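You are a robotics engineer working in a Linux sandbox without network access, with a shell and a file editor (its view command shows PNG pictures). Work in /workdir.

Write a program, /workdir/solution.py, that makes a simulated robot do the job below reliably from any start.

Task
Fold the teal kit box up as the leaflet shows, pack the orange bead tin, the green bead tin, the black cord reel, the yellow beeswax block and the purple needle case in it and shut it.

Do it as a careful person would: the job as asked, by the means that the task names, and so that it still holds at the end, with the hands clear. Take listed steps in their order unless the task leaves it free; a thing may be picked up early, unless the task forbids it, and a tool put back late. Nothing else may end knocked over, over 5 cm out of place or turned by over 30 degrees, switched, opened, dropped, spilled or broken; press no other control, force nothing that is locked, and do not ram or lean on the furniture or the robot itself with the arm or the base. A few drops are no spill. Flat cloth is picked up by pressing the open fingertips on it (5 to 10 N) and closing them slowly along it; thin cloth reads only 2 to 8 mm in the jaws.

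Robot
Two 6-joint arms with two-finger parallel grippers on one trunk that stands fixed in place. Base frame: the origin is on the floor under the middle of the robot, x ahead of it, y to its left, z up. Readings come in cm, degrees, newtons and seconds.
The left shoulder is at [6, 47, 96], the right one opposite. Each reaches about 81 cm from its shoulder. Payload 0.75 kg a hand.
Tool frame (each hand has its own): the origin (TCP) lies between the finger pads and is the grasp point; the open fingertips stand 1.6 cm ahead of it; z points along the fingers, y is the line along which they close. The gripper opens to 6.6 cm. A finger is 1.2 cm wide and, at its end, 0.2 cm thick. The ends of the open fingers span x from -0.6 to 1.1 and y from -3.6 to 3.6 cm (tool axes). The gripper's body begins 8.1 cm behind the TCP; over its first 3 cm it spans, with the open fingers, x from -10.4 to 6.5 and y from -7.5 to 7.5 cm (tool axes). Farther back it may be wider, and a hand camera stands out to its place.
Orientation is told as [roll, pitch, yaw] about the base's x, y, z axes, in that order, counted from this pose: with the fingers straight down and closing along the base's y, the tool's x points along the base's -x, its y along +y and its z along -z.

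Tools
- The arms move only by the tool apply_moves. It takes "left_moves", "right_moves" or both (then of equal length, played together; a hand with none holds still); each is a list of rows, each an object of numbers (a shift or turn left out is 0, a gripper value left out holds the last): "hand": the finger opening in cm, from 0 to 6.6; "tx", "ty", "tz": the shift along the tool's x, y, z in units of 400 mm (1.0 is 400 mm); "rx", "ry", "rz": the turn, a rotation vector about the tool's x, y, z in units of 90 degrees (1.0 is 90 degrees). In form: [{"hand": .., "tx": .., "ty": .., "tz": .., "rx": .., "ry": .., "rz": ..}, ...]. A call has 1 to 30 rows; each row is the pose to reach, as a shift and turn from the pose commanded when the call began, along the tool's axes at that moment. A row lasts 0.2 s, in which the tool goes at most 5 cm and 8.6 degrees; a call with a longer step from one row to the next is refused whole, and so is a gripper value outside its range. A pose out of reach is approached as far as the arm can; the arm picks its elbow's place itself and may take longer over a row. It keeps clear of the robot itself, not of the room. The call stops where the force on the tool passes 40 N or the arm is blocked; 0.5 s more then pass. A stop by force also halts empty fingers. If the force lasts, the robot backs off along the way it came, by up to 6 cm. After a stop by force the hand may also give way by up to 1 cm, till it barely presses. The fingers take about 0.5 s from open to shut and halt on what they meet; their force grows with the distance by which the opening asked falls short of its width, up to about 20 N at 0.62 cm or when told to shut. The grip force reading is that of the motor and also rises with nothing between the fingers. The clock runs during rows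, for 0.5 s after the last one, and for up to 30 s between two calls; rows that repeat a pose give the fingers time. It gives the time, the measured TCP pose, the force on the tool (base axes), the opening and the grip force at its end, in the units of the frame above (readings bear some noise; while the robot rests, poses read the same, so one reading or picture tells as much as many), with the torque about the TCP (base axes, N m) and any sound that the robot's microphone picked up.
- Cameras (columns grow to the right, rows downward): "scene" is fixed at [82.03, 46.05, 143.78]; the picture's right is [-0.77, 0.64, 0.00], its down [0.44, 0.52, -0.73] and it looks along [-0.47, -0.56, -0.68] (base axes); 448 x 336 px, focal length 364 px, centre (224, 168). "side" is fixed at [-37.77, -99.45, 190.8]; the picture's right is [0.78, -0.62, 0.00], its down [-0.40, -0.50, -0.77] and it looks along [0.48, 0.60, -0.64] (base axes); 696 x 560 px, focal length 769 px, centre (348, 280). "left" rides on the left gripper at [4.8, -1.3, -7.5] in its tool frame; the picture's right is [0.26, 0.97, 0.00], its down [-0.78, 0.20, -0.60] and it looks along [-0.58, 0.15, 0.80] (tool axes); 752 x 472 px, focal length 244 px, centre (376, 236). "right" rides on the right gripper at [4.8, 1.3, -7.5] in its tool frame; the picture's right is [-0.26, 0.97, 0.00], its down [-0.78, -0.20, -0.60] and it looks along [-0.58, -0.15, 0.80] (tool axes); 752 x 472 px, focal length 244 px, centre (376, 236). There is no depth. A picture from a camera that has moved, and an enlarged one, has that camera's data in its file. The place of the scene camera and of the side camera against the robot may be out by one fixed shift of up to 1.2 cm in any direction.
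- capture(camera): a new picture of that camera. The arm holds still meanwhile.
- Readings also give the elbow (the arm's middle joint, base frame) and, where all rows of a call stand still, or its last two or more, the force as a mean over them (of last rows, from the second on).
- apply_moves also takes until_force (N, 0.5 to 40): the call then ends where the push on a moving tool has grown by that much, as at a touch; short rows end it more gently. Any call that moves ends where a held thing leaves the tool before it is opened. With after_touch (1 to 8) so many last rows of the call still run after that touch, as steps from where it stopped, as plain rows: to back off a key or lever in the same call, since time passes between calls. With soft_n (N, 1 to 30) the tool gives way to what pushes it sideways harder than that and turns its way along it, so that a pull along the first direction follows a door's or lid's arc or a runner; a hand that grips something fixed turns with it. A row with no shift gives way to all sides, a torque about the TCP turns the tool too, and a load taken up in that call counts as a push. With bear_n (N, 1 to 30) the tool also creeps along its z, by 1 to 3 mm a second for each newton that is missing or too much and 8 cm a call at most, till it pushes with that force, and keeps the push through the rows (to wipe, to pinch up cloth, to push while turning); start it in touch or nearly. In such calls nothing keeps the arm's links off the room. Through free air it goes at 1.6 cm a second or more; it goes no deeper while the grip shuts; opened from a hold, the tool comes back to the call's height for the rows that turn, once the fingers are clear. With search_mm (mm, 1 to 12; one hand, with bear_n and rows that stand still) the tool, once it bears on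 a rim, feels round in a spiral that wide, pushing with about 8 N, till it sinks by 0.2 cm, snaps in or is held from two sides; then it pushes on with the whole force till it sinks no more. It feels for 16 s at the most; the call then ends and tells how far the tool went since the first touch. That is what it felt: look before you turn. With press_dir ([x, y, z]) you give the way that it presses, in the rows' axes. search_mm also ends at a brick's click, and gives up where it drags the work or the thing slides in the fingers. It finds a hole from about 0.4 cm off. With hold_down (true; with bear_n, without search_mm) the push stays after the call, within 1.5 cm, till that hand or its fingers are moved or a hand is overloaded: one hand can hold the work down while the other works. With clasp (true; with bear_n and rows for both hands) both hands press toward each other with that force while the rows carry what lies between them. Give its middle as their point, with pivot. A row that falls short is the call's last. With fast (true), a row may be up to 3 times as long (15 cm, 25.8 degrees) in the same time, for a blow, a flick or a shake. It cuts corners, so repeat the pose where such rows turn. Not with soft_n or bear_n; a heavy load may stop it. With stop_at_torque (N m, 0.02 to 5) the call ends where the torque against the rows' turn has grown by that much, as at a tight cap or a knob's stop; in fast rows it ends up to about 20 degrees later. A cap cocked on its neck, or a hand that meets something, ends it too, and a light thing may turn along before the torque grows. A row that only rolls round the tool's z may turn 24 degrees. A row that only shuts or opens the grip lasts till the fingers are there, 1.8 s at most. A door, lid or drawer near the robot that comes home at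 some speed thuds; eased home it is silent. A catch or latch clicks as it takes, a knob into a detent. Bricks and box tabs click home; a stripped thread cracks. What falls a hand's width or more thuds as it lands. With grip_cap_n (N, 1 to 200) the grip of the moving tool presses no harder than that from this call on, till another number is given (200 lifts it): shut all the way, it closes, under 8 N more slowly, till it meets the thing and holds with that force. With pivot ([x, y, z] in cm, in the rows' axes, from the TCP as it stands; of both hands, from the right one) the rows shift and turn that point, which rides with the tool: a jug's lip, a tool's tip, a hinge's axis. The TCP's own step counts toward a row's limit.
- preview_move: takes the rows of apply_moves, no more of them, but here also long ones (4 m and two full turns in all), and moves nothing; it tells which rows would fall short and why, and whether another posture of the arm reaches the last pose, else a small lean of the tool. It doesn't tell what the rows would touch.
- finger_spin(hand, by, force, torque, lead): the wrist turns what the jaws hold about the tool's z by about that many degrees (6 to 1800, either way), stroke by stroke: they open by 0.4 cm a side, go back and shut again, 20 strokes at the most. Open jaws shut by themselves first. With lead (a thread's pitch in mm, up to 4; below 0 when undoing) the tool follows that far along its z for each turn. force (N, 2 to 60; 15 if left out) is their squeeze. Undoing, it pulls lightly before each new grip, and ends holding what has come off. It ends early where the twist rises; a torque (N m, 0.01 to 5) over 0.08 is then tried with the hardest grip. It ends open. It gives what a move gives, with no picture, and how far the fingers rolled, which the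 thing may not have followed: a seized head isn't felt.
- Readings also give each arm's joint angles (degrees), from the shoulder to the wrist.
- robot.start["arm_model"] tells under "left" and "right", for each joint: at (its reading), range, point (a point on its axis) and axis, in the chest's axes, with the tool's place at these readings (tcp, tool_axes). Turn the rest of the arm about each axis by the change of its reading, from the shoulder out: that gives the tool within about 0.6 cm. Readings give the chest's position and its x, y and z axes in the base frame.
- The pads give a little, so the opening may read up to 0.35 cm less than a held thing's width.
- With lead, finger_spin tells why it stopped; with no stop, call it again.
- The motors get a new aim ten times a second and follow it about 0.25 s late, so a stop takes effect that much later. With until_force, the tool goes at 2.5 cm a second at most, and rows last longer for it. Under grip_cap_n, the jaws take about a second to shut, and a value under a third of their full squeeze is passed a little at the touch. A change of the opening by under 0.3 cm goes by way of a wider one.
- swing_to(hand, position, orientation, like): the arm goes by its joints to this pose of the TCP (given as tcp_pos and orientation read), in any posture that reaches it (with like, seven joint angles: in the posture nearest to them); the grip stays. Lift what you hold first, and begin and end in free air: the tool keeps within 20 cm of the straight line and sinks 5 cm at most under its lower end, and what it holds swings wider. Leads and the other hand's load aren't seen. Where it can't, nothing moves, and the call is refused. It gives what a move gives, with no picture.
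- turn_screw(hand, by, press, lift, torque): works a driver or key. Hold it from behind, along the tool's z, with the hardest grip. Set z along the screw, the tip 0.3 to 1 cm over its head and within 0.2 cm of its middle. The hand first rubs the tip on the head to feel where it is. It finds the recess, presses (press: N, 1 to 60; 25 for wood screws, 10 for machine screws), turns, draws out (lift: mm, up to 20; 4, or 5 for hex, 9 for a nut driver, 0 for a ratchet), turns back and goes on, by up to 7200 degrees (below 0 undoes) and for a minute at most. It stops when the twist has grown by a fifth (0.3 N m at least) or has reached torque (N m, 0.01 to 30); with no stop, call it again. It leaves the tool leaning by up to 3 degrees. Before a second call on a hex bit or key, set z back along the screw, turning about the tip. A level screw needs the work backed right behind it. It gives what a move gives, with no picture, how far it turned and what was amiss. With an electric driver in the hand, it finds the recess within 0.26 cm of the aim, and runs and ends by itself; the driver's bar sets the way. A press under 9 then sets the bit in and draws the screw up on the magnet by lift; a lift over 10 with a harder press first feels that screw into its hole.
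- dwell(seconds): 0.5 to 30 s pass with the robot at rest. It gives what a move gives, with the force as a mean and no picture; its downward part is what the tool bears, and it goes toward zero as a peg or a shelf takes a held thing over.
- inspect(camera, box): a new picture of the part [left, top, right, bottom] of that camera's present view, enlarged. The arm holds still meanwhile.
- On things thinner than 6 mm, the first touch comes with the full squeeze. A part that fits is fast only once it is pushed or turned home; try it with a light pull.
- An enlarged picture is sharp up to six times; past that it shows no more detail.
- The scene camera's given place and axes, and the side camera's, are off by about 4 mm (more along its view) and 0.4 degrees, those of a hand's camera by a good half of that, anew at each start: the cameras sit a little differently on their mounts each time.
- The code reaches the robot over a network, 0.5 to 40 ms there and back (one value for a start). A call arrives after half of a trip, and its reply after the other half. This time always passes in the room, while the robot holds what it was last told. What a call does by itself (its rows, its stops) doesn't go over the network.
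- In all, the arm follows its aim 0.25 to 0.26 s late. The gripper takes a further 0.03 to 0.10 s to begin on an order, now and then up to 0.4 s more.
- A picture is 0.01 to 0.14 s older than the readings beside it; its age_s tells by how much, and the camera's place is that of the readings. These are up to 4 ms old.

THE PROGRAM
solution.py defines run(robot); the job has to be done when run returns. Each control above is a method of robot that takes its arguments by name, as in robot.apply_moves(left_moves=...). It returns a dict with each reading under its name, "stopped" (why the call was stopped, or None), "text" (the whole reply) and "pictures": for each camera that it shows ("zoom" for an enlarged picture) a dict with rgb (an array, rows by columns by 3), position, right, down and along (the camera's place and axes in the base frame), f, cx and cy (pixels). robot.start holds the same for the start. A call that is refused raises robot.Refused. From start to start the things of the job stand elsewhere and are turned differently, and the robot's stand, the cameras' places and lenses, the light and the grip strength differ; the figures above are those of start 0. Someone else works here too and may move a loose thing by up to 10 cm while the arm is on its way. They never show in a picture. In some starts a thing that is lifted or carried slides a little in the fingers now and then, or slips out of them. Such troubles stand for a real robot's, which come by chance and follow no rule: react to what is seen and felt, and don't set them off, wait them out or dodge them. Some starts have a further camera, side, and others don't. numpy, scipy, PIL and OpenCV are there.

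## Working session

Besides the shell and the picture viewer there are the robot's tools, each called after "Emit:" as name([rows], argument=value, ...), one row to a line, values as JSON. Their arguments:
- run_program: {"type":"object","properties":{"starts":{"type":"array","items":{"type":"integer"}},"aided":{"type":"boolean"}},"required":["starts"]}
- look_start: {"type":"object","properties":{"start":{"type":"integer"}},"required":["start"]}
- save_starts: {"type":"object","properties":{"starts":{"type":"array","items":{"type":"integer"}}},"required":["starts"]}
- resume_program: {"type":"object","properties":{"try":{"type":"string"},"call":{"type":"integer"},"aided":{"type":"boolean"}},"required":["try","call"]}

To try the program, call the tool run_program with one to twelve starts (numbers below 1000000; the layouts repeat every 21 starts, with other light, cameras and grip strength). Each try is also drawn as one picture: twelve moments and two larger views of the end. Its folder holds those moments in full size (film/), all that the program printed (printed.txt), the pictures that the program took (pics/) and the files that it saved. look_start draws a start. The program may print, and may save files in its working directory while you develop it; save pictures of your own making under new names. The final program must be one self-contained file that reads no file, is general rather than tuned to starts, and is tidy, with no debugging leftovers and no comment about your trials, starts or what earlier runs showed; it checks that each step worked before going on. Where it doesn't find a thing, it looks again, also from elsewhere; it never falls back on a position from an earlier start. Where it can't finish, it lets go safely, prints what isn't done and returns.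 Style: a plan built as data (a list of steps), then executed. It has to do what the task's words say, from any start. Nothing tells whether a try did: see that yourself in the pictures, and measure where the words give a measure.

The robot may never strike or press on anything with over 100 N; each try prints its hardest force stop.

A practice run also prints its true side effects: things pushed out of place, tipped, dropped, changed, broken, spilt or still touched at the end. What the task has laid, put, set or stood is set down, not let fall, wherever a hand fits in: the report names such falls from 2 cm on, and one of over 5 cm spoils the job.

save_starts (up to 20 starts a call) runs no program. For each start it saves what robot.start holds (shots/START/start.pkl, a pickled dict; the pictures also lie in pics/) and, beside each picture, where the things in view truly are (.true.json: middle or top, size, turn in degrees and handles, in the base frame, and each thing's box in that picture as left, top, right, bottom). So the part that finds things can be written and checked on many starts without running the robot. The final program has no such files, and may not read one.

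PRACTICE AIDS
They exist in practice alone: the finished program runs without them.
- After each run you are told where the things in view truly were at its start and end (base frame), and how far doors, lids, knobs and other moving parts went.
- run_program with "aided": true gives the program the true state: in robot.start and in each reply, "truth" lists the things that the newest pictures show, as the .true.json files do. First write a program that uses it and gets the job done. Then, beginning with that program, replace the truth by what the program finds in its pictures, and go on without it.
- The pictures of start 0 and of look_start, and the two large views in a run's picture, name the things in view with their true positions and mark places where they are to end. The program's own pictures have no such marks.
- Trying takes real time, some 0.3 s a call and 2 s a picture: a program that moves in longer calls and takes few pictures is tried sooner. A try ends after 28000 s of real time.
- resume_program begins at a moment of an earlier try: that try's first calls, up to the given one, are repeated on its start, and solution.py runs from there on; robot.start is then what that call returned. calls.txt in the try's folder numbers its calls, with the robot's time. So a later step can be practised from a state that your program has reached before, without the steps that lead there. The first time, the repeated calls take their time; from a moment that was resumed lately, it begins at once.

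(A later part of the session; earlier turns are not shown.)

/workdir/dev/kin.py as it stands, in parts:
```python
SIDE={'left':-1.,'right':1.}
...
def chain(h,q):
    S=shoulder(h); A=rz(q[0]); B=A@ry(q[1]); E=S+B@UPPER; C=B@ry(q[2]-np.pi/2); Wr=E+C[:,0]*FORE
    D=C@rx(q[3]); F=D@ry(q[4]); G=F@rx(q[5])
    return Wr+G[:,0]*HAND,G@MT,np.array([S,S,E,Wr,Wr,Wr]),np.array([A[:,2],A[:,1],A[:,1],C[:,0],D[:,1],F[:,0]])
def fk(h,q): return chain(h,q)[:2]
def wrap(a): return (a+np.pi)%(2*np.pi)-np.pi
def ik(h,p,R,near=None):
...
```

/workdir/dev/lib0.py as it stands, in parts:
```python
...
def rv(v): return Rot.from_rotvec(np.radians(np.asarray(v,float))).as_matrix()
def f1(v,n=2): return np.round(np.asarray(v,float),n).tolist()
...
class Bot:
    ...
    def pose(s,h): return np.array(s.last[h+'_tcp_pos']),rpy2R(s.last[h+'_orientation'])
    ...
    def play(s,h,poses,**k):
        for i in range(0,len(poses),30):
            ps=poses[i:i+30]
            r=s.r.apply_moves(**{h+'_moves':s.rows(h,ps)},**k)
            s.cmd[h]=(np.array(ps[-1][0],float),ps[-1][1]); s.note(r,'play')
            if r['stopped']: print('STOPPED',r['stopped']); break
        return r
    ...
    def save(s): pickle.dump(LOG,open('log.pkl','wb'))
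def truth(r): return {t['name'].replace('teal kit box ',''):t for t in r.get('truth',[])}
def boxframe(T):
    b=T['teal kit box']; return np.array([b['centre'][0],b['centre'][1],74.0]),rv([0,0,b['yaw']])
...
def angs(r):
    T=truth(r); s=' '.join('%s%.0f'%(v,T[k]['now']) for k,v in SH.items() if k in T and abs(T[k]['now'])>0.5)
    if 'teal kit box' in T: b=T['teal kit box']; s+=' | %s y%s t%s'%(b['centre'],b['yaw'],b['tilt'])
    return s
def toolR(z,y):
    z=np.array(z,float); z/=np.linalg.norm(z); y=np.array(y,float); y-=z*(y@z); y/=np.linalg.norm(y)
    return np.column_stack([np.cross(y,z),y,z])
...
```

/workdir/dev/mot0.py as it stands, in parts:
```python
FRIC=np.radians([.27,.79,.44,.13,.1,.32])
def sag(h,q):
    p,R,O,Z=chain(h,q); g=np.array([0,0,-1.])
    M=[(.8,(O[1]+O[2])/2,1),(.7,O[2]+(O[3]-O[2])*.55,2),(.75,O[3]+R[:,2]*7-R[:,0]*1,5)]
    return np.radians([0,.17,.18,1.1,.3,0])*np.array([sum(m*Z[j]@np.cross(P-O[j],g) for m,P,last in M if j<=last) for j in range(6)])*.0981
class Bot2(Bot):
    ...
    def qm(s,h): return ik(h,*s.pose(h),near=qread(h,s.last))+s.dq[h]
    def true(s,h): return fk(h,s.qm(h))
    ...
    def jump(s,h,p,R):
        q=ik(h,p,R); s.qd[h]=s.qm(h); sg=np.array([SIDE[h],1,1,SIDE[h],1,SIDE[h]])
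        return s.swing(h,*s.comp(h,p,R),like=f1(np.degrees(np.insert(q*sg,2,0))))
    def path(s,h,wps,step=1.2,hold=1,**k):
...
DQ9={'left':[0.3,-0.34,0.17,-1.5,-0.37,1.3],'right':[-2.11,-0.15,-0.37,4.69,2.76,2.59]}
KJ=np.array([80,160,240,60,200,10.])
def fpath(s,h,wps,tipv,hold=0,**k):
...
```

```bash
cd /workdir; ls; ls dev; cat dev/lib0.py dev/kin.py dev/mot0.py dev/e5.py
```

```text
dev
pics
runs
shots
solution.py
start0
e1.py
e2.py
e3.py
e4.py
e5.py
fit1.py
fit2.py
fit3.py
fit4.py
fit5.py
kin.py
lib0.py
mont.py
mot0.py
rect.py
import numpy as np, pickle, time
from scipy.spatial.transform import Rotation as Rot
R0=np.diag([-1.,1,-1])
def rpy2R(o): return Rot.from_euler('xyz',o,degrees=True).as_matrix()@R0
def R2rpy(R): return Rot.from_matrix(R@R0).as_euler('xyz',degrees=True)
def rv(v): return Rot.from_rotvec(np.radians(np.asarray(v,float))).as_matrix()
def f1(v,n=2): return np.round(np.asarray(v,float),n).tolist()
LOG=[]
class Bot:
    def __init__(s,robot):
        s.r=robot; s.last=robot.start
        s.cmd={h:(np.array(robot.start[h+'_tcp_pos']),rpy2R(robot.start[h+'_orientation'])) for h in('left','right')}
        s.n=0
    def pose(s,h): return np.array(s.last[h+'_tcp_pos']),rpy2R(s.last[h+'_orientation'])
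    def note(s,r,tag):
        s.n+=1
        if 'left_tcp_pos' in r: s.last=r
        LOG.append((s.n,tag,{k:v for k,v in r.items() if k not in('pictures','text')},dict(s.cmd)))
        return r
    def swing(s,h,p,R,**k):
        r=s.r.swing_to(hand=h,position=f1(p,3),orientation=f1(R2rpy(R),3),**k)
        s.cmd[h]=(np.array(p,float),R); return s.note(r,'swing')
    def rows(s,h,poses):
        p0,Rc=s.cmd[h]; out=[]
        for q in poses:
            t=Rc.T@(np.array(q[0])-p0)/40; w=Rot.from_matrix(Rc.T@q[1]).as_rotvec()/(np.pi/2)
            row=dict(tx=t[0],ty=t[1],tz=t[2],rx=w[0],ry=w[1],rz=w[2])
            if len(q)>2 and q[2] is not None: row['hand']=q[2]
            out.append({k:float(v) for k,v in row.items()})
        return out
    def play(s,h,poses,**k):
        for i in range(0,len(poses),30):
            ps=poses[i:i+30]
            r=s.r.apply_moves(**{h+'_moves':s.rows(h,ps)},**k)
            s.cmd[h]=(np.array(ps[-1][0],float),ps[-1][1]); s.note(r,'play')
            if r['stopped']: print('STOPPED',r['stopped']); break
        return r
    def line(s,a,b,step=2.5,ang=7,g=None):
        w=Rot.from_matrix(a[1].T@b[1]).as_rotvec()
        n=int(max(1,np.ceil(np.linalg.norm(np.array(b[0])-a[0])/step),np.ceil(np.degrees(np.linalg.norm(w))/ang)))
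        return [(np.array(a[0])+(np.array(b[0])-a[0])*(i/n),a[1]@Rot.from_rotvec(w*i/n).as_matrix(),g) for i in range(1,n+1)]
    def go(s,h,p,R=None,g=None,step=2.5,hold=0,**k):
        if R is None: R=s.cmd[h][1]
        ps=s.line(s.cmd[h],(p,R),step,g=g); ps+=[ps[-1]]*hold
        return s.play(h,ps,**k)
    def show(s,h,tag=''):
        p,R=s.pose(h); pc,Rc=s.cmd[h]
        print(s.n,tag,h[0],'t',s.last['time'],'p',f1(p),'err',f1(p-pc),'rerr',f1(np.degrees(Rot.from_matrix(R@Rc.T).as_rotvec()),1),'F',s.last[h+'_contact_force'],'w',s.last[h+'_gripper_width'])
    def cap(s,c): return s.note(s.r.capture(camera=c),'cap')
    def zoom(s,c,P,rad):
        pic=s.r.start['pictures'][c]; d=np.array(P)-pic['position']; z=d@pic['along']
        u=pic['cx']+pic['f']*(d@pic['right'])/z; v=pic['cy']+pic['f']*(d@pic['down'])/z; k=pic['f']*rad/z
        H,W=pic['rgb'].shape[:2]; kx=k*W/H
        u=np.clip(u,kx,W-kx); v=np.clip(v,k,H-k)
        return s.note(s.r.inspect(camera=c,box=[int(u-kx),int(v-k),int(u+kx),int(v+k)]),'zoom')
    def save(s): pickle.dump(LOG,open('log.pkl','wb'))
def truth(r): return {t['name'].replace('teal kit box ',''):t for t in r.get('truth',[])}
def boxframe(T):
    b=T['teal kit box']; return np.array([b['centre'][0],b['centre'][1],74.0]),rv([0,0,b['yaw']])
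SH={'left side':'LS','right side':'RS','left front ear':'LF','right front ear':'RF','left back ear':'LB','right back ear':'RB','front wall':'FW','wall top':'WT','inner wall':'IW','back wall':'BW','lid':'LID','left lid wing':'LW','right lid wing':'RW','lid flap':'FL'}
def angs(r):
    T=truth(r); s=' '.join('%s%.0f'%(v,T[k]['now']) for k,v in SH.items() if k in T and abs(T[k]['now'])>0.5)
    if 'teal kit box' in T: b=T['teal kit box']; s+=' | %s y%s t%s'%(b['centre'],b['yaw'],b['tilt'])
    return s
def toolR(z,y):
    z=np.array(z,float); z/=np.linalg.norm(z); y=np.array(y,float); y-=z*(y@z); y/=np.linalg.norm(y)
    return np.column_stack([np.cross(y,z),y,z])
def tr(b,h,tag=''):
    p,R=b.pose(h); pc,Rc=b.cmd[h]; snd=[l for l in b.last['text'].split('\n') if 'sound' in l or 'hear' in l]
    print(b.n,tag,h[0],f1(p),'e',f1(p-pc),'F',b.last[h+'_contact_force'],'w',b.last[h+'_gripper_width'],angs(b.last),*snd)
SIDE={'left':-1.,'right':1.}
UPPER=np.array([5.955,0,30.]); FORE=30.0; HAND=19.97
MT=np.array([[0,0,1.],[0,1,0],[-1,0,0]])
def rx(a): c,s=np.cos(a),np.sin(a); return np.array([[1,0,0],[0,c,-s],[0,s,c]])
def ry(a): c,s=np.cos(a),np.sin(a); return np.array([[c,0,s],[0,1,0],[-s,0,c]])
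def rz(a): c,s=np.cos(a),np.sin(a); return np.array([[c,-s,0],[s,c,0],[0,0,1]])
def shoulder(h): return np.array([6.,-47*SIDE[h],96.])
def chain(h,q):
    S=shoulder(h); A=rz(q[0]); B=A@ry(q[1]); E=S+B@UPPER; C=B@ry(q[2]-np.pi/2); Wr=E+C[:,0]*FORE
    D=C@rx(q[3]); F=D@ry(q[4]); G=F@rx(q[5])
    return Wr+G[:,0]*HAND,G@MT,np.array([S,S,E,Wr,Wr,Wr]),np.array([A[:,2],A[:,1],A[:,1],C[:,0],D[:,1],F[:,0]])
def fk(h,q): return chain(h,q)[:2]
def wrap(a): return (a+np.pi)%(2*np.pi)-np.pi
def ik(h,p,R,near=None):
    w=np.asarray(p)-R[:,2]*HAND-shoulder(h); r=np.hypot(w[0],w[1]); d=np.hypot(r,w[2]); L=np.linalg.norm(UPPER); off=np.arctan2(UPPER[0],UPPER[2])
    if d>L+FORE: return None
    q0=np.arctan2(w[1],w[0])
    q1=np.arctan2(r,w[2])-np.arccos((L*L+d*d-FORE*FORE)/(2*L*d))-off
    q2=np.pi-np.arccos((L*L+FORE*FORE-d*d)/(2*L*FORE))+off
    M=(rz(q0)@ry(q1+q2-np.pi/2)).T@R@MT.T
    q4=np.arccos(np.clip(M[0,0],-1,1)); q3=np.arctan2(M[1,0],-M[2,0]); q5=np.arctan2(M[0,1],M[0,2])
    a=np.array([q0,q1,q2,q3,q4,q5]); b=np.array([q0,q1,q2,wrap(q3+np.pi),-q4,wrap(q5+np.pi)])
    if near is not None and abs(b[3]-near[3])<abs(a[3]-near[3]): return b
    return a
def qread(h,r):
    j=np.radians(r[h+'_joint angles'])[[0,1,3,4,5,6]]; s=SIDE[h]; return j*[s,1,1,s,1,s]
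def jac(h,q):
    p,R,O,Z=chain(h,q); return np.vstack([np.cross(Z,p-O).T,Z.T])
FRIC=np.radians([.27,.79,.44,.13,.1,.32])
def sag(h,q):
    p,R,O,Z=chain(h,q); g=np.array([0,0,-1.])
    M=[(.8,(O[1]+O[2])/2,1),(.7,O[2]+(O[3]-O[2])*.55,2),(.75,O[3]+R[:,2]*7-R[:,0]*1,5)]
    return np.radians([0,.17,.18,1.1,.3,0])*np.array([sum(m*Z[j]@np.cross(P-O[j],g) for m,P,last in M if j<=last) for j in range(6)])*.0981
class Bot2(Bot):
    def __init__(s,robot,dq):
        Bot.__init__(s,robot); s.dq={h:np.radians(dq[h]) for h in SIDE}; s.dir={h:np.zeros(6) for h in SIDE}; s.qd={h:s.qm(h) for h in SIDE}; s.des={h:s.true(h) for h in SIDE}
    def qm(s,h): return ik(h,*s.pose(h),near=qread(h,s.last))+s.dq[h]
    def true(s,h): return fk(h,s.qm(h))
    def comp(s,h,p,R):
        q=ik(h,p,R,s.qd[h]); s.dir[h]=np.clip(s.dir[h]+wrap(q-s.qd[h])/np.radians(.15),-1,1); s.qd[h]=q; s.des[h]=(np.array(p),R)
        return fk(h,q-s.dq[h]+FRIC*s.dir[h]-sag(h,q))
    def jump(s,h,p,R):
        q=ik(h,p,R); s.qd[h]=s.qm(h); sg=np.array([SIDE[h],1,1,SIDE[h],1,SIDE[h]])
        return s.swing(h,*s.comp(h,p,R),like=f1(np.degrees(np.insert(q*sg,2,0))))
    def path(s,h,wps,step=1.2,hold=1,**k):
        ps=[]; a=s.des[h]
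        for w in wps:
            w=(np.array(w[0],float),w[1] if len(w)>1 and w[1] is not None else a[1],w[2] if len(w)>2 else None)
            ps+=s.line(a,w,step,5,w[2]); a=w
        ps=[(*s.comp(h,p,R),g) for p,R,g in ps]; ps+=[ps[-1]]*hold
        r=s.play(h,ps,**k)
        if r['stopped']: s.cmd[h]=s.pose(h); s.qd[h]=s.qm(h); s.des[h]=s.true(h); s.dir[h]*=0
        return r
def tt(b,h,c,B,tipv,tag=''):
    p,R=b.true(h); pd,Rd=b.des[h]; snd=[l for l in b.last['text'].split('\n') if 'sound' in l or 'hear' in l]
    print(b.n,tag,h[0],f1(B.T@(p+R@tipv-c)),'e',f1(B.T@(p+R@tipv-pd-Rd@tipv)),'F',f1(B.T@b.last[h+'_contact_force'],0),'w',b.last[h+'_gripper_width'],angs(b.last),*snd)
DQ9={'left':[0.3,-0.34,0.17,-1.5,-0.37,1.3],'right':[-2.11,-0.15,-0.37,4.69,2.76,2.59]}
KJ=np.array([80,160,240,60,200,10.])
def fpath(s,h,wps,tipv,hold=0,**k):
    ps=[]
    for w in wps:
        p,R,F=w[:3]; g=w[3] if len(w)>3 else None
        q=ik(h,np.array(p)-R@tipv,R,s.qd[h]); s.dir[h]=np.clip(s.dir[h]+wrap(q-s.qd[h])/np.radians(.15),-1,1); s.qd[h]=q; s.des[h]=fk(h,q)
        _,_,O,Z=chain(h,q); tau=np.array([Z[j]@np.cross(p-O[j],F) for j in range(6)])/100
        ps.append((*fk(h,q-s.dq[h]+FRIC*s.dir[h]-sag(h,q)+tau/KJ),g))
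    r=s.play(h,ps+[ps[-1]]*hold,**k)
    if r['stopped']: s.cmd[h]=s.pose(h); s.qd[h]=s.qm(h); s.des[h]=s.true(h); s.dir[h]*=0
    return r
Bot2.fpath=fpath
def run(robot):
    b=Bot2(robot,DQ9); T=truth(robot.start); c,B=boxframe(T)
    W=lambda *q: c+B@np.array(q,float)
    Rr=B@toolR([-.45,0,-1],[0,1,0]); tr_=np.array([0,0,1.6])
    Rl=B@toolR([0,-.2,-1],[0,1,0]); tl=np.array([0,3.3,1.7])
    L=lambda *q:(W(*q)-Rl@tl,Rl); Rt=lambda *q:(W(*q)-Rr@tr_,Rr)
    b.jump('left',*L(-10.6,12,10))
    b.jump('right',*Rt(4,0,8))
    b.path('right',[Rt(4,0,2)]);b.path('right',[Rt(4,0,.6)]); b.fpath('right',[(W(4,0,.55),Rr,B@[0,0,-f]) for f in (4,8)],tr_,hold=1); tt(b,'right',c,B,tr_)
    def st():
        p,R=b.true('left'); t=B.T@(p+R@tl-c); F=B.T@b.last['left_contact_force']; T=truth(b.last)
        return '(%.2f %.2f %.2f F%.0f %.0f a%.1f s%.1f)'%(t[0],t[1],t[2],F[1],F[2],T['left back ear']['now'],T['left side']['now'])
    b.cap('left')
    for pre in (.7,1.2):
        c,B=boxframe(truth(b.last))
        arc=lambda a:L(-10.6,6.15+(5.05-pre)*np.cos(np.radians(a)),.1+(5.05-pre)*np.sin(np.radians(a)))
        b.path('left',[L(-10.6,11.6,2)]); b.path('left',[L(-10.6,11.55,0)]); print(pre,st())
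        for a in (0,5,10,15,22,30,40,50,60):
            b.path('left',[arc(a)],hold=0); print(a,st())
            if a>20 and truth(b.last)['left back ear']['now']<5: break
        b.cap('left')
        b.path('left',[L(-10.6,12,5)]); print(st())
        if truth(b.last)['left back ear']['now']>10: break
    b.save()
```

View /workdir/start0/pics/000_scene.png

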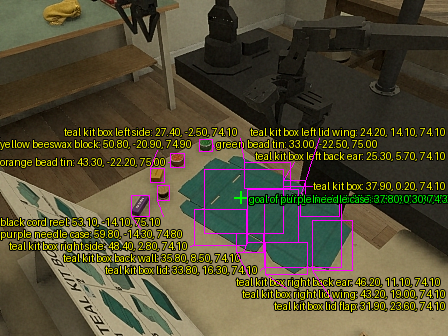

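```bash
cd /workdir; cat > dev/e6.py <<'EOF'
def run(robot):
    b=Bot2(robot,DQ9); T=truth(robot.start); c,B=boxframe(T); print(c,T['teal kit box']['yaw'])
    W=lambda *q: c+B@np.array(q,float)
    h='left'
    def st(tag=''):
        p,R=b.true(h); w=b.last[h+'_gripper_width']; s=np.sign((B.T@R[:,1])[0])
        A=B.T@(p+R@[0,s*w/2,1.69]-c); Bt=B.T@(p+R@[0,-s*w/2,1.69]-c); F=B.T@b.last[h+'_contact_force']
        print(b.n,tag,'A',f1(A[[0,2]]),'B',f1(Bt[[0,2]]),'F',f1(F,0),'w',w,b.last[h+'_gripper_force'],angs(b.last))
    def RR(phi): return B@rv([0,phi,0])@toolR([0,0,-1],[1,0,0])
    if ik(h,W(-10,0,2),RR(0))[5]**2>2.5: 
        RR0=RR; RR=lambda phi: RR0(phi)@rv([0,0,180])
    s=np.sign((B.T@RR(0)[:,1])[0])
    tv=lambda w:np.array([0,s*w/2,1.69])
    P=lambda x,z,phi,w:(W(x,0,z)-RR(phi)@tv(w),RR(phi),w)
    b.jump(h,*P(-7.4,8,-2.5,6)[:2])
    b.cap(h)
    for cap,press in ((5,8),(8,8)):
        c,B=boxframe(truth(b.last))
        b.path(h,[P(-7.4,2,-2.5,6)]); b.path(h,[P(-7.4,.5,-2.5,6)]); st('above')
        b.fpath(h,[(W(-7.4,0,.28),RR(-2.5),B@[0,0,-f]) for f in (2,press)],tv(6),hold=1); st('press')
        b.fpath(h,[(W(-7.4,0,.28),RR(-2.5),B@[0,0,-press],0)],tv(5.6),hold=1,grip_cap_n=cap); st('shut')
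        for phi in (2,6,10,15,20,25,30,35):
            w=b.last[h+'_gripper_width']
            b.fpath(h,[(W(-7.4,0,.28),RR(phi),B@[0,0,-press])],tv(w),hold=0); st('phi%d'%phi)
            if phi>=10 and truth(b.last)['left side']['now']<3: break
        b.cap(h); b.cap('scene')
        b.path(h,[P(-7.4,1,phi,6.6)],grip_cap_n=200);b.path(h,[P(-7.4,6,0,6.6)]); st('off')
        if truth(b.last)['left side']['now']>8: break
    b.save()
EOF
cat dev/lib0.py dev/kin.py dev/mot0.py dev/e6.py > solution.py
```

```text
(no output)
```

Emit:
run_program(starts=[9], aided=true)

```text
start 9: the program ran to its end; ended at 27 s after 29 calls; force stops 0; side effects: none; picture: runs/014_start9/film.png
truly, at the start (base frame, cm): teal kit box middle [37.9, 7.4, 74.1], turned -82.0 degrees; orange bead tin middle [39.0, -19.6, 75.0], turned 92.0 degrees; teal kit box inside top [38.1, 7.4, 74.3], turned -82.0 degrees; green bead tin middle [28.4, -14.0, 75.0], turned 93.0 degrees; black cord reel middle [47.0, -20.6, 75.1], turned -157.0 degrees; yellow beeswax block middle [52.5, -11.2, 74.9], turned -32.0 degrees; purple needle case middle [38.1, -11.8, 74.8], turned -72.0 degrees; teal kit box front wall middle [29.4, 6.2, 74.1], turned to -0.0 degrees (shut 90.0, open 0.0); teal kit box wall top middle [27.0, 5.8, 74.1], turned to -0.0 degrees (shut 90.0, open 0.0); teal kit box right side middle [39.4, -3.4, 74.1], turned to 0.0 degrees (shut 90.0, open 0.0); teal kit box inner wall middle [24.5, 5.5, 74.1], turned to 0.0 degrees (shut 90.0, open 0.0); teal kit box right front ear middle [30.7, -4.5, 74.1], turned to -0.0 degrees (shut 90.0, open 0.0); teal kit box back wall middle [46.4, 8.5, 74.1], turned to -0.0 degrees (shut 90.0, open 0.0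); teal kit box left side middle [36.4, 18.1, 74.1], turned to 0.0 degrees (shut 90.0, open 0.0); teal kit box left front ear middle [27.7, 16.8, 74.1], turned to -0.0 degrees (shut 90.0, open 0.0); teal kit box right back ear middle [47.8, -2.2, 74.1], turned to 0.0 degrees (shut 90.0, open 0.0)
truly, at the end (base frame, cm): teal kit box middle [39.1, 5.3, 74.1], turned -81.0 degrees; orange bead tin middle [39.0, -19.6, 75.0], turned 92.0 degrees; teal kit box inside top [39.3, 5.3, 74.3], turned -81.0 degrees; green bead tin middle [28.4, -14.0, 75.0], turned 93.0 degrees; black cord reel middle [47.0, -20.6, 75.1], turned -157.0 degrees; yellow beeswax block middle [52.5, -11.2, 74.9], turned -32.0 degrees; purple needle case middle [38.1, -11.8, 74.8], turned -72.0 degrees; teal kit box left side middle [37.3, 15.9, 74.3], turned to 5.1 degrees (shut 90.0, open 0.0); teal kit box left front ear middle [28.7, 14.5, 74.4], turned to 0.5 degrees (shut 90.0, open 0.0); teal kit box left back ear middle [45.7, 17.3, 74.4], turned to 0.7 degrees (shut 90.0, open 0.0); teal kit box front wall middle [30.6, 3.9, 74.2], turned to 0.4 degrees (shut 90.0, open 0.0); teal kit box back wall middle [47.6, 6.7, 74.1], turned to 0.0 degrees (shut 90.0, open 0.0); teal kit box wall top middle [28.2, 3.5, 74.2], turned to 0.0 degrees (shut 90.0, open 0.0); teal kit box left lid wing middle [54.2, 17.7, 74.2], turned to 0.1 degrees (shut 90.0, open 0.0); teal kit box inner wall middle [25.8, 3.1, 74.2], turned to 0.0 degrees (shut 90.0, open 0.0); teal kit box lid middle [55.5, 8.0, 74.2], turned to -0.0 degrees (shut 90.0, open 0.0)
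truly, parts that move: teal kit box front wall turns from 90 (shut) to 0 (open) degrees: -0 at the start, -0 to 0.4 on the way, 0.4 at the end; teal kit box wall top turns from 90 (shut) to 0 (open) degrees: -0 at the start, -0 to -0 on the way, 0 at the end; teal kit box right side turns from 90 (shut) to 0 (open) degrees: 0 at the start, 0 to 0.1 on the way, 0.1 at the end; teal kit box inner wall turns from 90 (shut) to 0 (open) degrees: 0 at the start, 0 to 0 on the way, 0 at the end; teal kit box right front ear turns from 90 (shut) to 0 (open) degrees: -0 at the start, -0 to -0 on the way, -0 at the end; teal kit box back wall turns from 90 (shut) to 0 (open) degrees: -0 at the start, -0 to 0.1 on the way, 0 at the end; teal kit box left side turns from 90 (shut) to 0 (open) degrees: 0 at the start, 0 to 22.8 on the way, 5.1 at the end; teal kit box left front ear turns from 90 (shut) to 0 (open) degrees: -0 at the start, -0 to 0.5 on the way, 0.5 at the end
[37.9  7.4 74. ] -82.0
4 above A [-7.51, 0.43] B [-13.51, 0.19] F [1.0, 0.0, 4.0] w 6.0 0.1  | [37.9, 7.4, 74.1] y-82.0 t0
5 press A [-7.53, 0.31] B [-13.5, 0.05] F [-2.0, -3.0, 20.0] w 5.97 0.1  | [37.9, 7.4, 74.1] y-82.0 t0
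6 shut A [-7.56, 0.3] B [-12.8, 0.08] F [-7.0, -4.0, 18.0] w 5.25 13.0  | [37.9, 7.4, 74.1] y-82.0 t0
7 phi2 A [-7.53, 0.3] B [-12.78, 0.51] F [-9.0, -5.0, 20.0] w 5.25 5.9 LS6 | [37.9, 7.4, 74.1] y-82.0 t0
8 phi6 A [-7.56, 0.3] B [-12.75, 0.89] F [-10.0, -7.0, 21.0] w 5.22 5.7 LS11 | [37.9, 7.4, 74.1] y-82.0 t0
9 phi10 A [-7.55, 0.31] B [-12.45, 1.2] F [-7.0, -5.0, 19.0] w 4.98 0.0  | [37.9, 7.4, 74.1] y-82.0 t0
13 off A [-7.41, 6.04] B [-14.01, 6.06] F [7.0, 4.0, -3.0] w 6.6 0.0  | [38.2, 6.8, 74.1] y-82.0 t0
15 above A [-7.5, 0.36] B [-13.5, 0.12] F [1.0, 2.0, 2.0] w 6.0 0.1  | [38.2, 6.8, 74.1] y-82.0 t0
16 press A [-7.47, 0.3] B [-13.44, 0.05] F [-5.0, -5.0, 19.0] w 5.97 0.1  | [38.2, 6.8, 74.1] y-82.0 t0
17 shut A [-7.52, 0.29] B [-12.88, 0.08] F [-8.0, -6.0, 19.0] w 5.37 9.0  | [38.2, 6.8, 74.1] y-82.0 t0
18 phi2 A [-7.51, 0.3] B [-12.85, 0.52] F [-7.0, -6.0, 18.0] w 5.34 8.0 LS6 | [38.2, 6.8, 74.1] y-82.0 t0
19 phi6 A [-7.51, 0.29] B [-12.82, 0.88] F [-8.0, -5.0, 18.0] w 5.34 7.6 LS11 | [38.2, 6.8, 74.1] y-82.0 t0
20 phi10 A [-7.5, 0.32] B [-12.73, 1.25] F [-9.0, -6.0, 18.0] w 5.31 6.4 LS16 | [38.2, 6.8, 74.1] y-82.0 t0
21 phi15 A [-7.5, 0.33] B [-12.57, 1.72] F [-7.0, -4.0, 17.0] w 5.25 5.0 LS23 | [38.2, 6.8, 74.1] y-82.0 t0
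22 phi20 A [-7.83, 0.36] B [-11.3, 1.63] F [-3.0, -4.0, 10.0] w 3.69 0.0 LS5 | [38.1, 7.1, 74.1] y-82.0 t0
23 phi25 A [-8.22, 0.39] B [-9.98, 1.22] F [-5.0, -4.0, 9.0] w 1.95 0.0 LS5 | [38.0, 7.4, 74.1] y-82.0 t0
24 phi30 A [-8.61, 0.38] B [-8.61, 0.38] F [-9.0, -4.0, 10.0] w 0.0 2.0 LS5 | [37.9, 7.7, 74.1] y-83.0 t0
25 phi35 A [-8.14, 0.37] B [-8.14, 0.37] F [-14.0, -6.0, 16.0] w 0.0 2.2 LS5 | [38.3, 7.2, 74.1] y-82.0 t0
29 off A [-7.32, 6.14] B [-13.92, 6.12] F [6.0, 3.0, -3.0] w 6.6 0.0 LS5 LB1 | [39.1, 5.3, 74.1] y-81.0 t0
```

```bash
cd /workdir; cat > dev/mot1.py <<'EOF'
TIP=1.69
def unit(v): v=np.asarray(v,float); return v/np.linalg.norm(v)
UP=np.array([0,0,1.])
def drive(s,h,wps,hold=0,step=2.5,ang=5,**k):
    """wps: (point, R, tipv, F, g): interpolated in the point that rides at tipv"""
    if not hasattr(s,'F'): s.F={a:np.zeros(3) for a in SIDE}
    ps=[]; p0,Ra=s.des[h]; Fa=s.F[h]
    for w in wps:
        P,Rb,tv,Fb,g=w[:5]; Fb=np.zeros(3) if Fb is None else np.array(Fb,float); P0=p0+Ra@tv
        rot=Rot.from_matrix(Ra.T@Rb).as_rotvec()
        n=int(max(1,np.ceil(np.linalg.norm(P-P0)/step),np.ceil(np.degrees(np.linalg.norm(rot))/ang),np.ceil(np.linalg.norm(Fb-Fa)/6)))
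        for i in range(1,n+1):
            t=i/n; R=Ra@Rot.from_rotvec(rot*t).as_matrix(); p=P0+(P-P0)*t; F=Fa+(Fb-Fa)*t
            q=ik(h,p-R@tv,R,s.qd[h]); s.dir[h]=np.clip(s.dir[h]+wrap(q-s.qd[h])/np.radians(.15),-1,1); s.qd[h]=q
            _,_,O,Z=chain(h,q); tau=np.array([Z[j]@np.cross(p-O[j],F) for j in range(6)])/100
            ps.append((*fk(h,q-s.dq[h]+FRIC*s.dir[h]-sag(h,q)+tau/KJ),g))
        p0,Ra,Fa=P-Rb@tv,Rb,Fb
    s.des[h]=(p0,Ra); s.F[h]=Fa
    r=s.play(h,ps+[ps[-1]]*hold,**k)
    if r['stopped']: s.cmd[h]=s.pose(h); s.qd[h]=s.qm(h); s.des[h]=s.true(h); s.dir[h]*=0; s.F[h]=np.zeros(3)
    return r
Bot2.drive=drive
class Hinge:
    def __init__(s,b,h,O,u,flip=None):
        s.b,s.h,s.O,s.u=b,h,np.array(O,float),unit(u); s.v=np.cross(s.u,UP); s.s=1
        if flip is None:
            q=ik(h,s.O+UP*2,s.R(0)); flip=abs(q[5])>np.pi/2
        if flip: s.s=-1
    def R(s,phi): return rv(s.v*phi)@toolR(-UP,-s.u*s.s)
    def P(s,a,z): return s.O+s.u*a+UP*z
    def A(s,a,z,phi,w,f=0,g=None): return (s.P(a,z),s.R(phi),np.array([0,s.s*w/2,TIP]),-UP*f,g)
    def Bf(s,a,z,phi,w,f=0,g=None): return (s.P(a,z),s.R(phi),np.array([0,-s.s*w/2,TIP]),-UP*f,g)
    def st(s,tag=''):
        b,h=s.b,s.h; p,R=b.true(h); w=b.last[h+'_gripper_width']; M=np.array([s.u,UP])
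        A=M@(p+R@[0,s.s*w/2,TIP]-s.O); Bt=M@(p+R@[0,-s.s*w/2,TIP]-s.O); F=M@b.last[h+'_contact_force']
        snd=[l for l in b.last['text'].split('\n') if 'sound' in l or 'hear' in l]
        print(b.n,tag,'A',f1(A),'B',f1(Bt),'F',f1(F,0),'w',w,b.last[h+'_gripper_force'],angs(b.last),*snd)
    def w(s): return s.b.last[s.h+'_gripper_width']
EOF
cat > dev/e7.py <<'EOF'
def run(robot):
    b=Bot2(robot,DQ9); T=truth(robot.start); c,B=boxframe(T)
    h='left'; H=Hinge(b,h,c+B@[-8.65,0,0],B@[-1,0,0]); a=-1.5; w=6.3
    p,R,tv=H.A(a,8,-2.5,w)[:3]; b.jump(h,p-R@tv,R); b.cap(h)
    zA=lambda phi:.28+.2*np.sin(np.radians(max(phi,0)))
    now=lambda:truth(b.last)['left side']['now']
    b.drive(h,[H.A(a,2,-2.2,w,g=w),H.A(a,.5,-2.2,w),H.A(a,.28,-2.2,w,11)],hold=1); H.st('press')
    b.drive(h,[H.A(a,.28,-2.2,5.7,11,0)],hold=1,grip_cap_n=12); H.st('shut')
    for phi in (6,14,20,26,32):
        b.drive(h,[H.A(a,zA(phi),phi,H.w(),11)]); H.st('phi%d'%phi)
        if now()<3: return
    b.drive(h,[H.A(a,zA(phi),phi,6.6,8,6.6)],hold=2,grip_cap_n=200); H.st('open')
    b.drive(h,[H.A(a,zA(0),0,6.6,11)],hold=0); H.st('back')
    b.drive(h,[H.A(a,zA(0),0,5.6,11,0)],hold=1,grip_cap_n=8); H.st('shut')
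    for phi in (8,16,24,30,20,10,0):
        b.drive(h,[H.A(a,zA(phi),phi,H.w(),11)]); H.st('phi%d'%phi)
    b.cap(h); b.cap('scene')
    b.save()
EOF
cat dev/lib0.py dev/kin.py dev/mot0.py dev/mot1.py dev/e7.py > solution.py
```

```text
(no output)
```

Emit:
run_program(starts=[9], aided=true)

```text
start 9: the program ran to its end; ended at 7 s after 6 calls; force stops 0; side effects: kit box is still touched; picture: runs/015_start9/film.png
truly, at the start (base frame, cm): teal kit box middle [37.9, 7.4, 74.1], turned -82.0 degrees; orange bead tin middle [39.0, -19.6, 75.0], turned 92.0 degrees; teal kit box inside top [38.1, 7.4, 74.3], turned -82.0 degrees; green bead tin middle [28.4, -14.0, 75.0], turned 93.0 degrees; black cord reel middle [47.0, -20.6, 75.1], turned -157.0 degrees; yellow beeswax block middle [52.5, -11.2, 74.9], turned -32.0 degrees; purple needle case middle [38.1, -11.8, 74.8], turned -72.0 degrees; teal kit box front wall middle [29.4, 6.2, 74.1], turned to -0.0 degrees (shut 90.0, open 0.0); teal kit box wall top middle [27.0, 5.8, 74.1], turned to -0.0 degrees (shut 90.0, open 0.0); teal kit box right side middle [39.4, -3.4, 74.1], turned to 0.0 degrees (shut 90.0, open 0.0); teal kit box inner wall middle [24.5, 5.5, 74.1], turned to 0.0 degrees (shut 90.0, open 0.0); teal kit box right front ear middle [30.7, -4.5, 74.1], turned to -0.0 degrees (shut 90.0, open 0.0); teal kit box back wall middle [46.4, 8.5, 74.1], turned to -0.0 degrees (shut 90.0, open 0.0); teal kit box left side middle [36.4, 18.1, 74.1], turned to 0.0 degrees (shut 90.0, open 0.0); teal kit box left front ear middle [27.7, 16.8, 74.1], turned to -0.0 degrees (shut 90.0, open 0.0); teal kit box right back ear middle [47.8, -2.2, 74.1], turned to 0.0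 degrees (shut 90.0, open 0.0)
truly, at the end (base frame, cm): teal kit box middle [37.9, 7.5, 74.1], turned -82.0 degrees; orange bead tin middle [39.0, -19.6, 75.0], turned 92.0 degrees; teal kit box inside top [38.1, 7.5, 74.3], turned -82.0 degrees; green bead tin middle [28.4, -14.0, 75.0], turned 93.0 degrees; black cord reel middle [47.0, -20.6, 75.1], turned -157.0 degrees; yellow beeswax block middle [52.5, -11.2, 74.9], turned -32.0 degrees; purple needle case middle [38.1, -11.8, 74.8], turned -72.0 degrees; teal kit box left side middle [36.4, 18.2, 74.2], turned to 0.2 degrees (shut 90.0, open 0.0); teal kit box left back ear middle [44.8, 19.3, 74.2], turned to 0.1 degrees (shut 90.0, open 0.0); teal kit box left front ear middle [27.7, 17.0, 74.2], turned to 0.0 degrees (shut 90.0, open 0.0); teal kit box front wall middle [29.4, 6.3, 74.2], turned to 0.0 degrees (shut 90.0, open 0.0); teal kit box back wall middle [46.4, 8.7, 74.1], turned to 0.1 degrees (shut 90.0, open 0.0); teal kit box wall top middle [26.9, 6.0, 74.2], turned to -0.0 degrees (shut 90.0, open 0.0); teal kit box inner wall middle [24.5, 5.6, 74.2], turned to -0.0 degrees (shut 90.0, open 0.0); teal kit box left lid wing middle [53.3, 19.5, 74.2], turned to 0.0 degrees (shut 90.0, open 0.0); teal kit box lid middle [54.4, 9.8, 74.2], turned to -0.1 degrees (shut 90.0, open 0.0)
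truly, parts that move: teal kit box front wall turns from 90 (shut) to 0 (open) degrees: -0 at the start, -0 to -0 on the way, 0 at the end; teal kit box wall top turns from 90 (shut) to 0 (open) degrees: -0 at the start, -0 to -0 on the way, -0 at the end; teal kit box right side turns from 90 (shut) to 0 (open) degrees: 0 at the start, 0 to 0 on the way, 0 at the end; teal kit box inner wall turns from 90 (shut) to 0 (open) degrees: 0 at the start, 0 to 0 on the way, -0 at the end; teal kit box right front ear turns from 90 (shut) to 0 (open) degrees: -0 at the start, -0 to -0 on the way, -0 at the end; teal kit box back wall turns from 90 (shut) to 0 (open) degrees: -0 at the start, -0 to 0.1 on the way, 0.1 at the end; teal kit box left side turns from 90 (shut) to 0 (open) degrees: 0 at the start, 0 to 10.6 on the way, 0.2 at the end; teal kit box left front ear turns from 90 (shut) to 0 (open) degrees: -0 at the start, -0 to -0 on the way, 0 at the end
3 press A [-1.19, 0.31] B [5.04, 0.09] F [3.0, 25.0] w 6.24 0.1  | [37.9, 7.4, 74.1] y-82.0 t0
4 shut A [-1.23, 0.3] B [4.14, 0.12] F [10.0, 25.0] w 5.37 9.4  | [37.9, 7.4, 74.1] y-82.0 t0
5 phi6 A [-1.2, 0.31] B [4.08, 0.9] F [9.0, 23.0] w 5.31 9.1 LS11 | [37.9, 7.3, 74.1] y-82.0 t0
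6 phi14 A [-1.04, 0.34] B [2.48, 1.21] F [-0.0, 14.0] w 3.63 0.1  | [37.9, 7.5, 74.1] y-82.0 t0
```

```bash
cd /workdir; cat > dev/e8.py <<'EOF'
def run(robot):
    b=Bot2(robot,DQ9); T=truth(robot.start); c,B=boxframe(T)
    h='left'; H=Hinge(b,h,c+B@[-8.65,0,0],B@[-1,0,0]); a=-1.2; w=6.0
    p,R,tv=H.A(a,8,-2.5,w)[:3]; b.jump(h,p-R@tv,R); b.cap(h)
    zA=lambda phi:.28+.2*np.sin(np.radians(max(phi,0)))
    now=lambda:truth(b.last)['left side']['now']
    def brief():
        p,R=b.true(h); w=H.w(); M=np.array([H.u,UP]); Bt=M@(p+R@[0,-H.s*w/2,TIP]-H.O); t=np.radians(now())
        e=np.array([[np.cos(t),np.sin(t)],[-np.sin(t),np.cos(t)]])@(Bt-[0,.14])
        return '%.0f(%.2f %.2f w%.2f %.0f)'%(now(),e[0],e[1],w,b.last[h+'_gripper_force'])
    for cap,dphi,t0 in ((4,2,-3),(6,2,-3),(9,2,-3),(14,2,-3),(9,6,-3),(9,2,-2)):
        c,B=boxframe(truth(b.last)); H.O=c+B@[-8.65,0,0]
        b.drive(h,[H.A(a,1.5,t0,w,g=w),H.A(a,.5,t0,w)],hold=3,grip_cap_n=200); b.drive(h,[H.A(a,.28,t0,w,11)],hold=1); out=[brief()]
        b.drive(h,[H.A(a,.28,t0,5.5,11,0)],hold=1,grip_cap_n=cap); out.append(brief())
        for phi in np.arange(t0+dphi,13,dphi):
            b.drive(h,[H.A(a,zA(phi),phi,H.w(),11)],ang=7); out.append(brief())
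            if (phi>1 and now()<2) or now()>17: break
        print(cap,dphi,t0,*out)
        b.drive(h,[H.A(a,.28,0,H.w(),11),H.A(a,.28,0,H.w(),0),H.A(a,1.5,0,H.w())])
    b.save()
EOF
cat dev/lib0.py dev/kin.py dev/mot0.py dev/mot1.py dev/e8.py > solution.py
```

```text
(no output)
```

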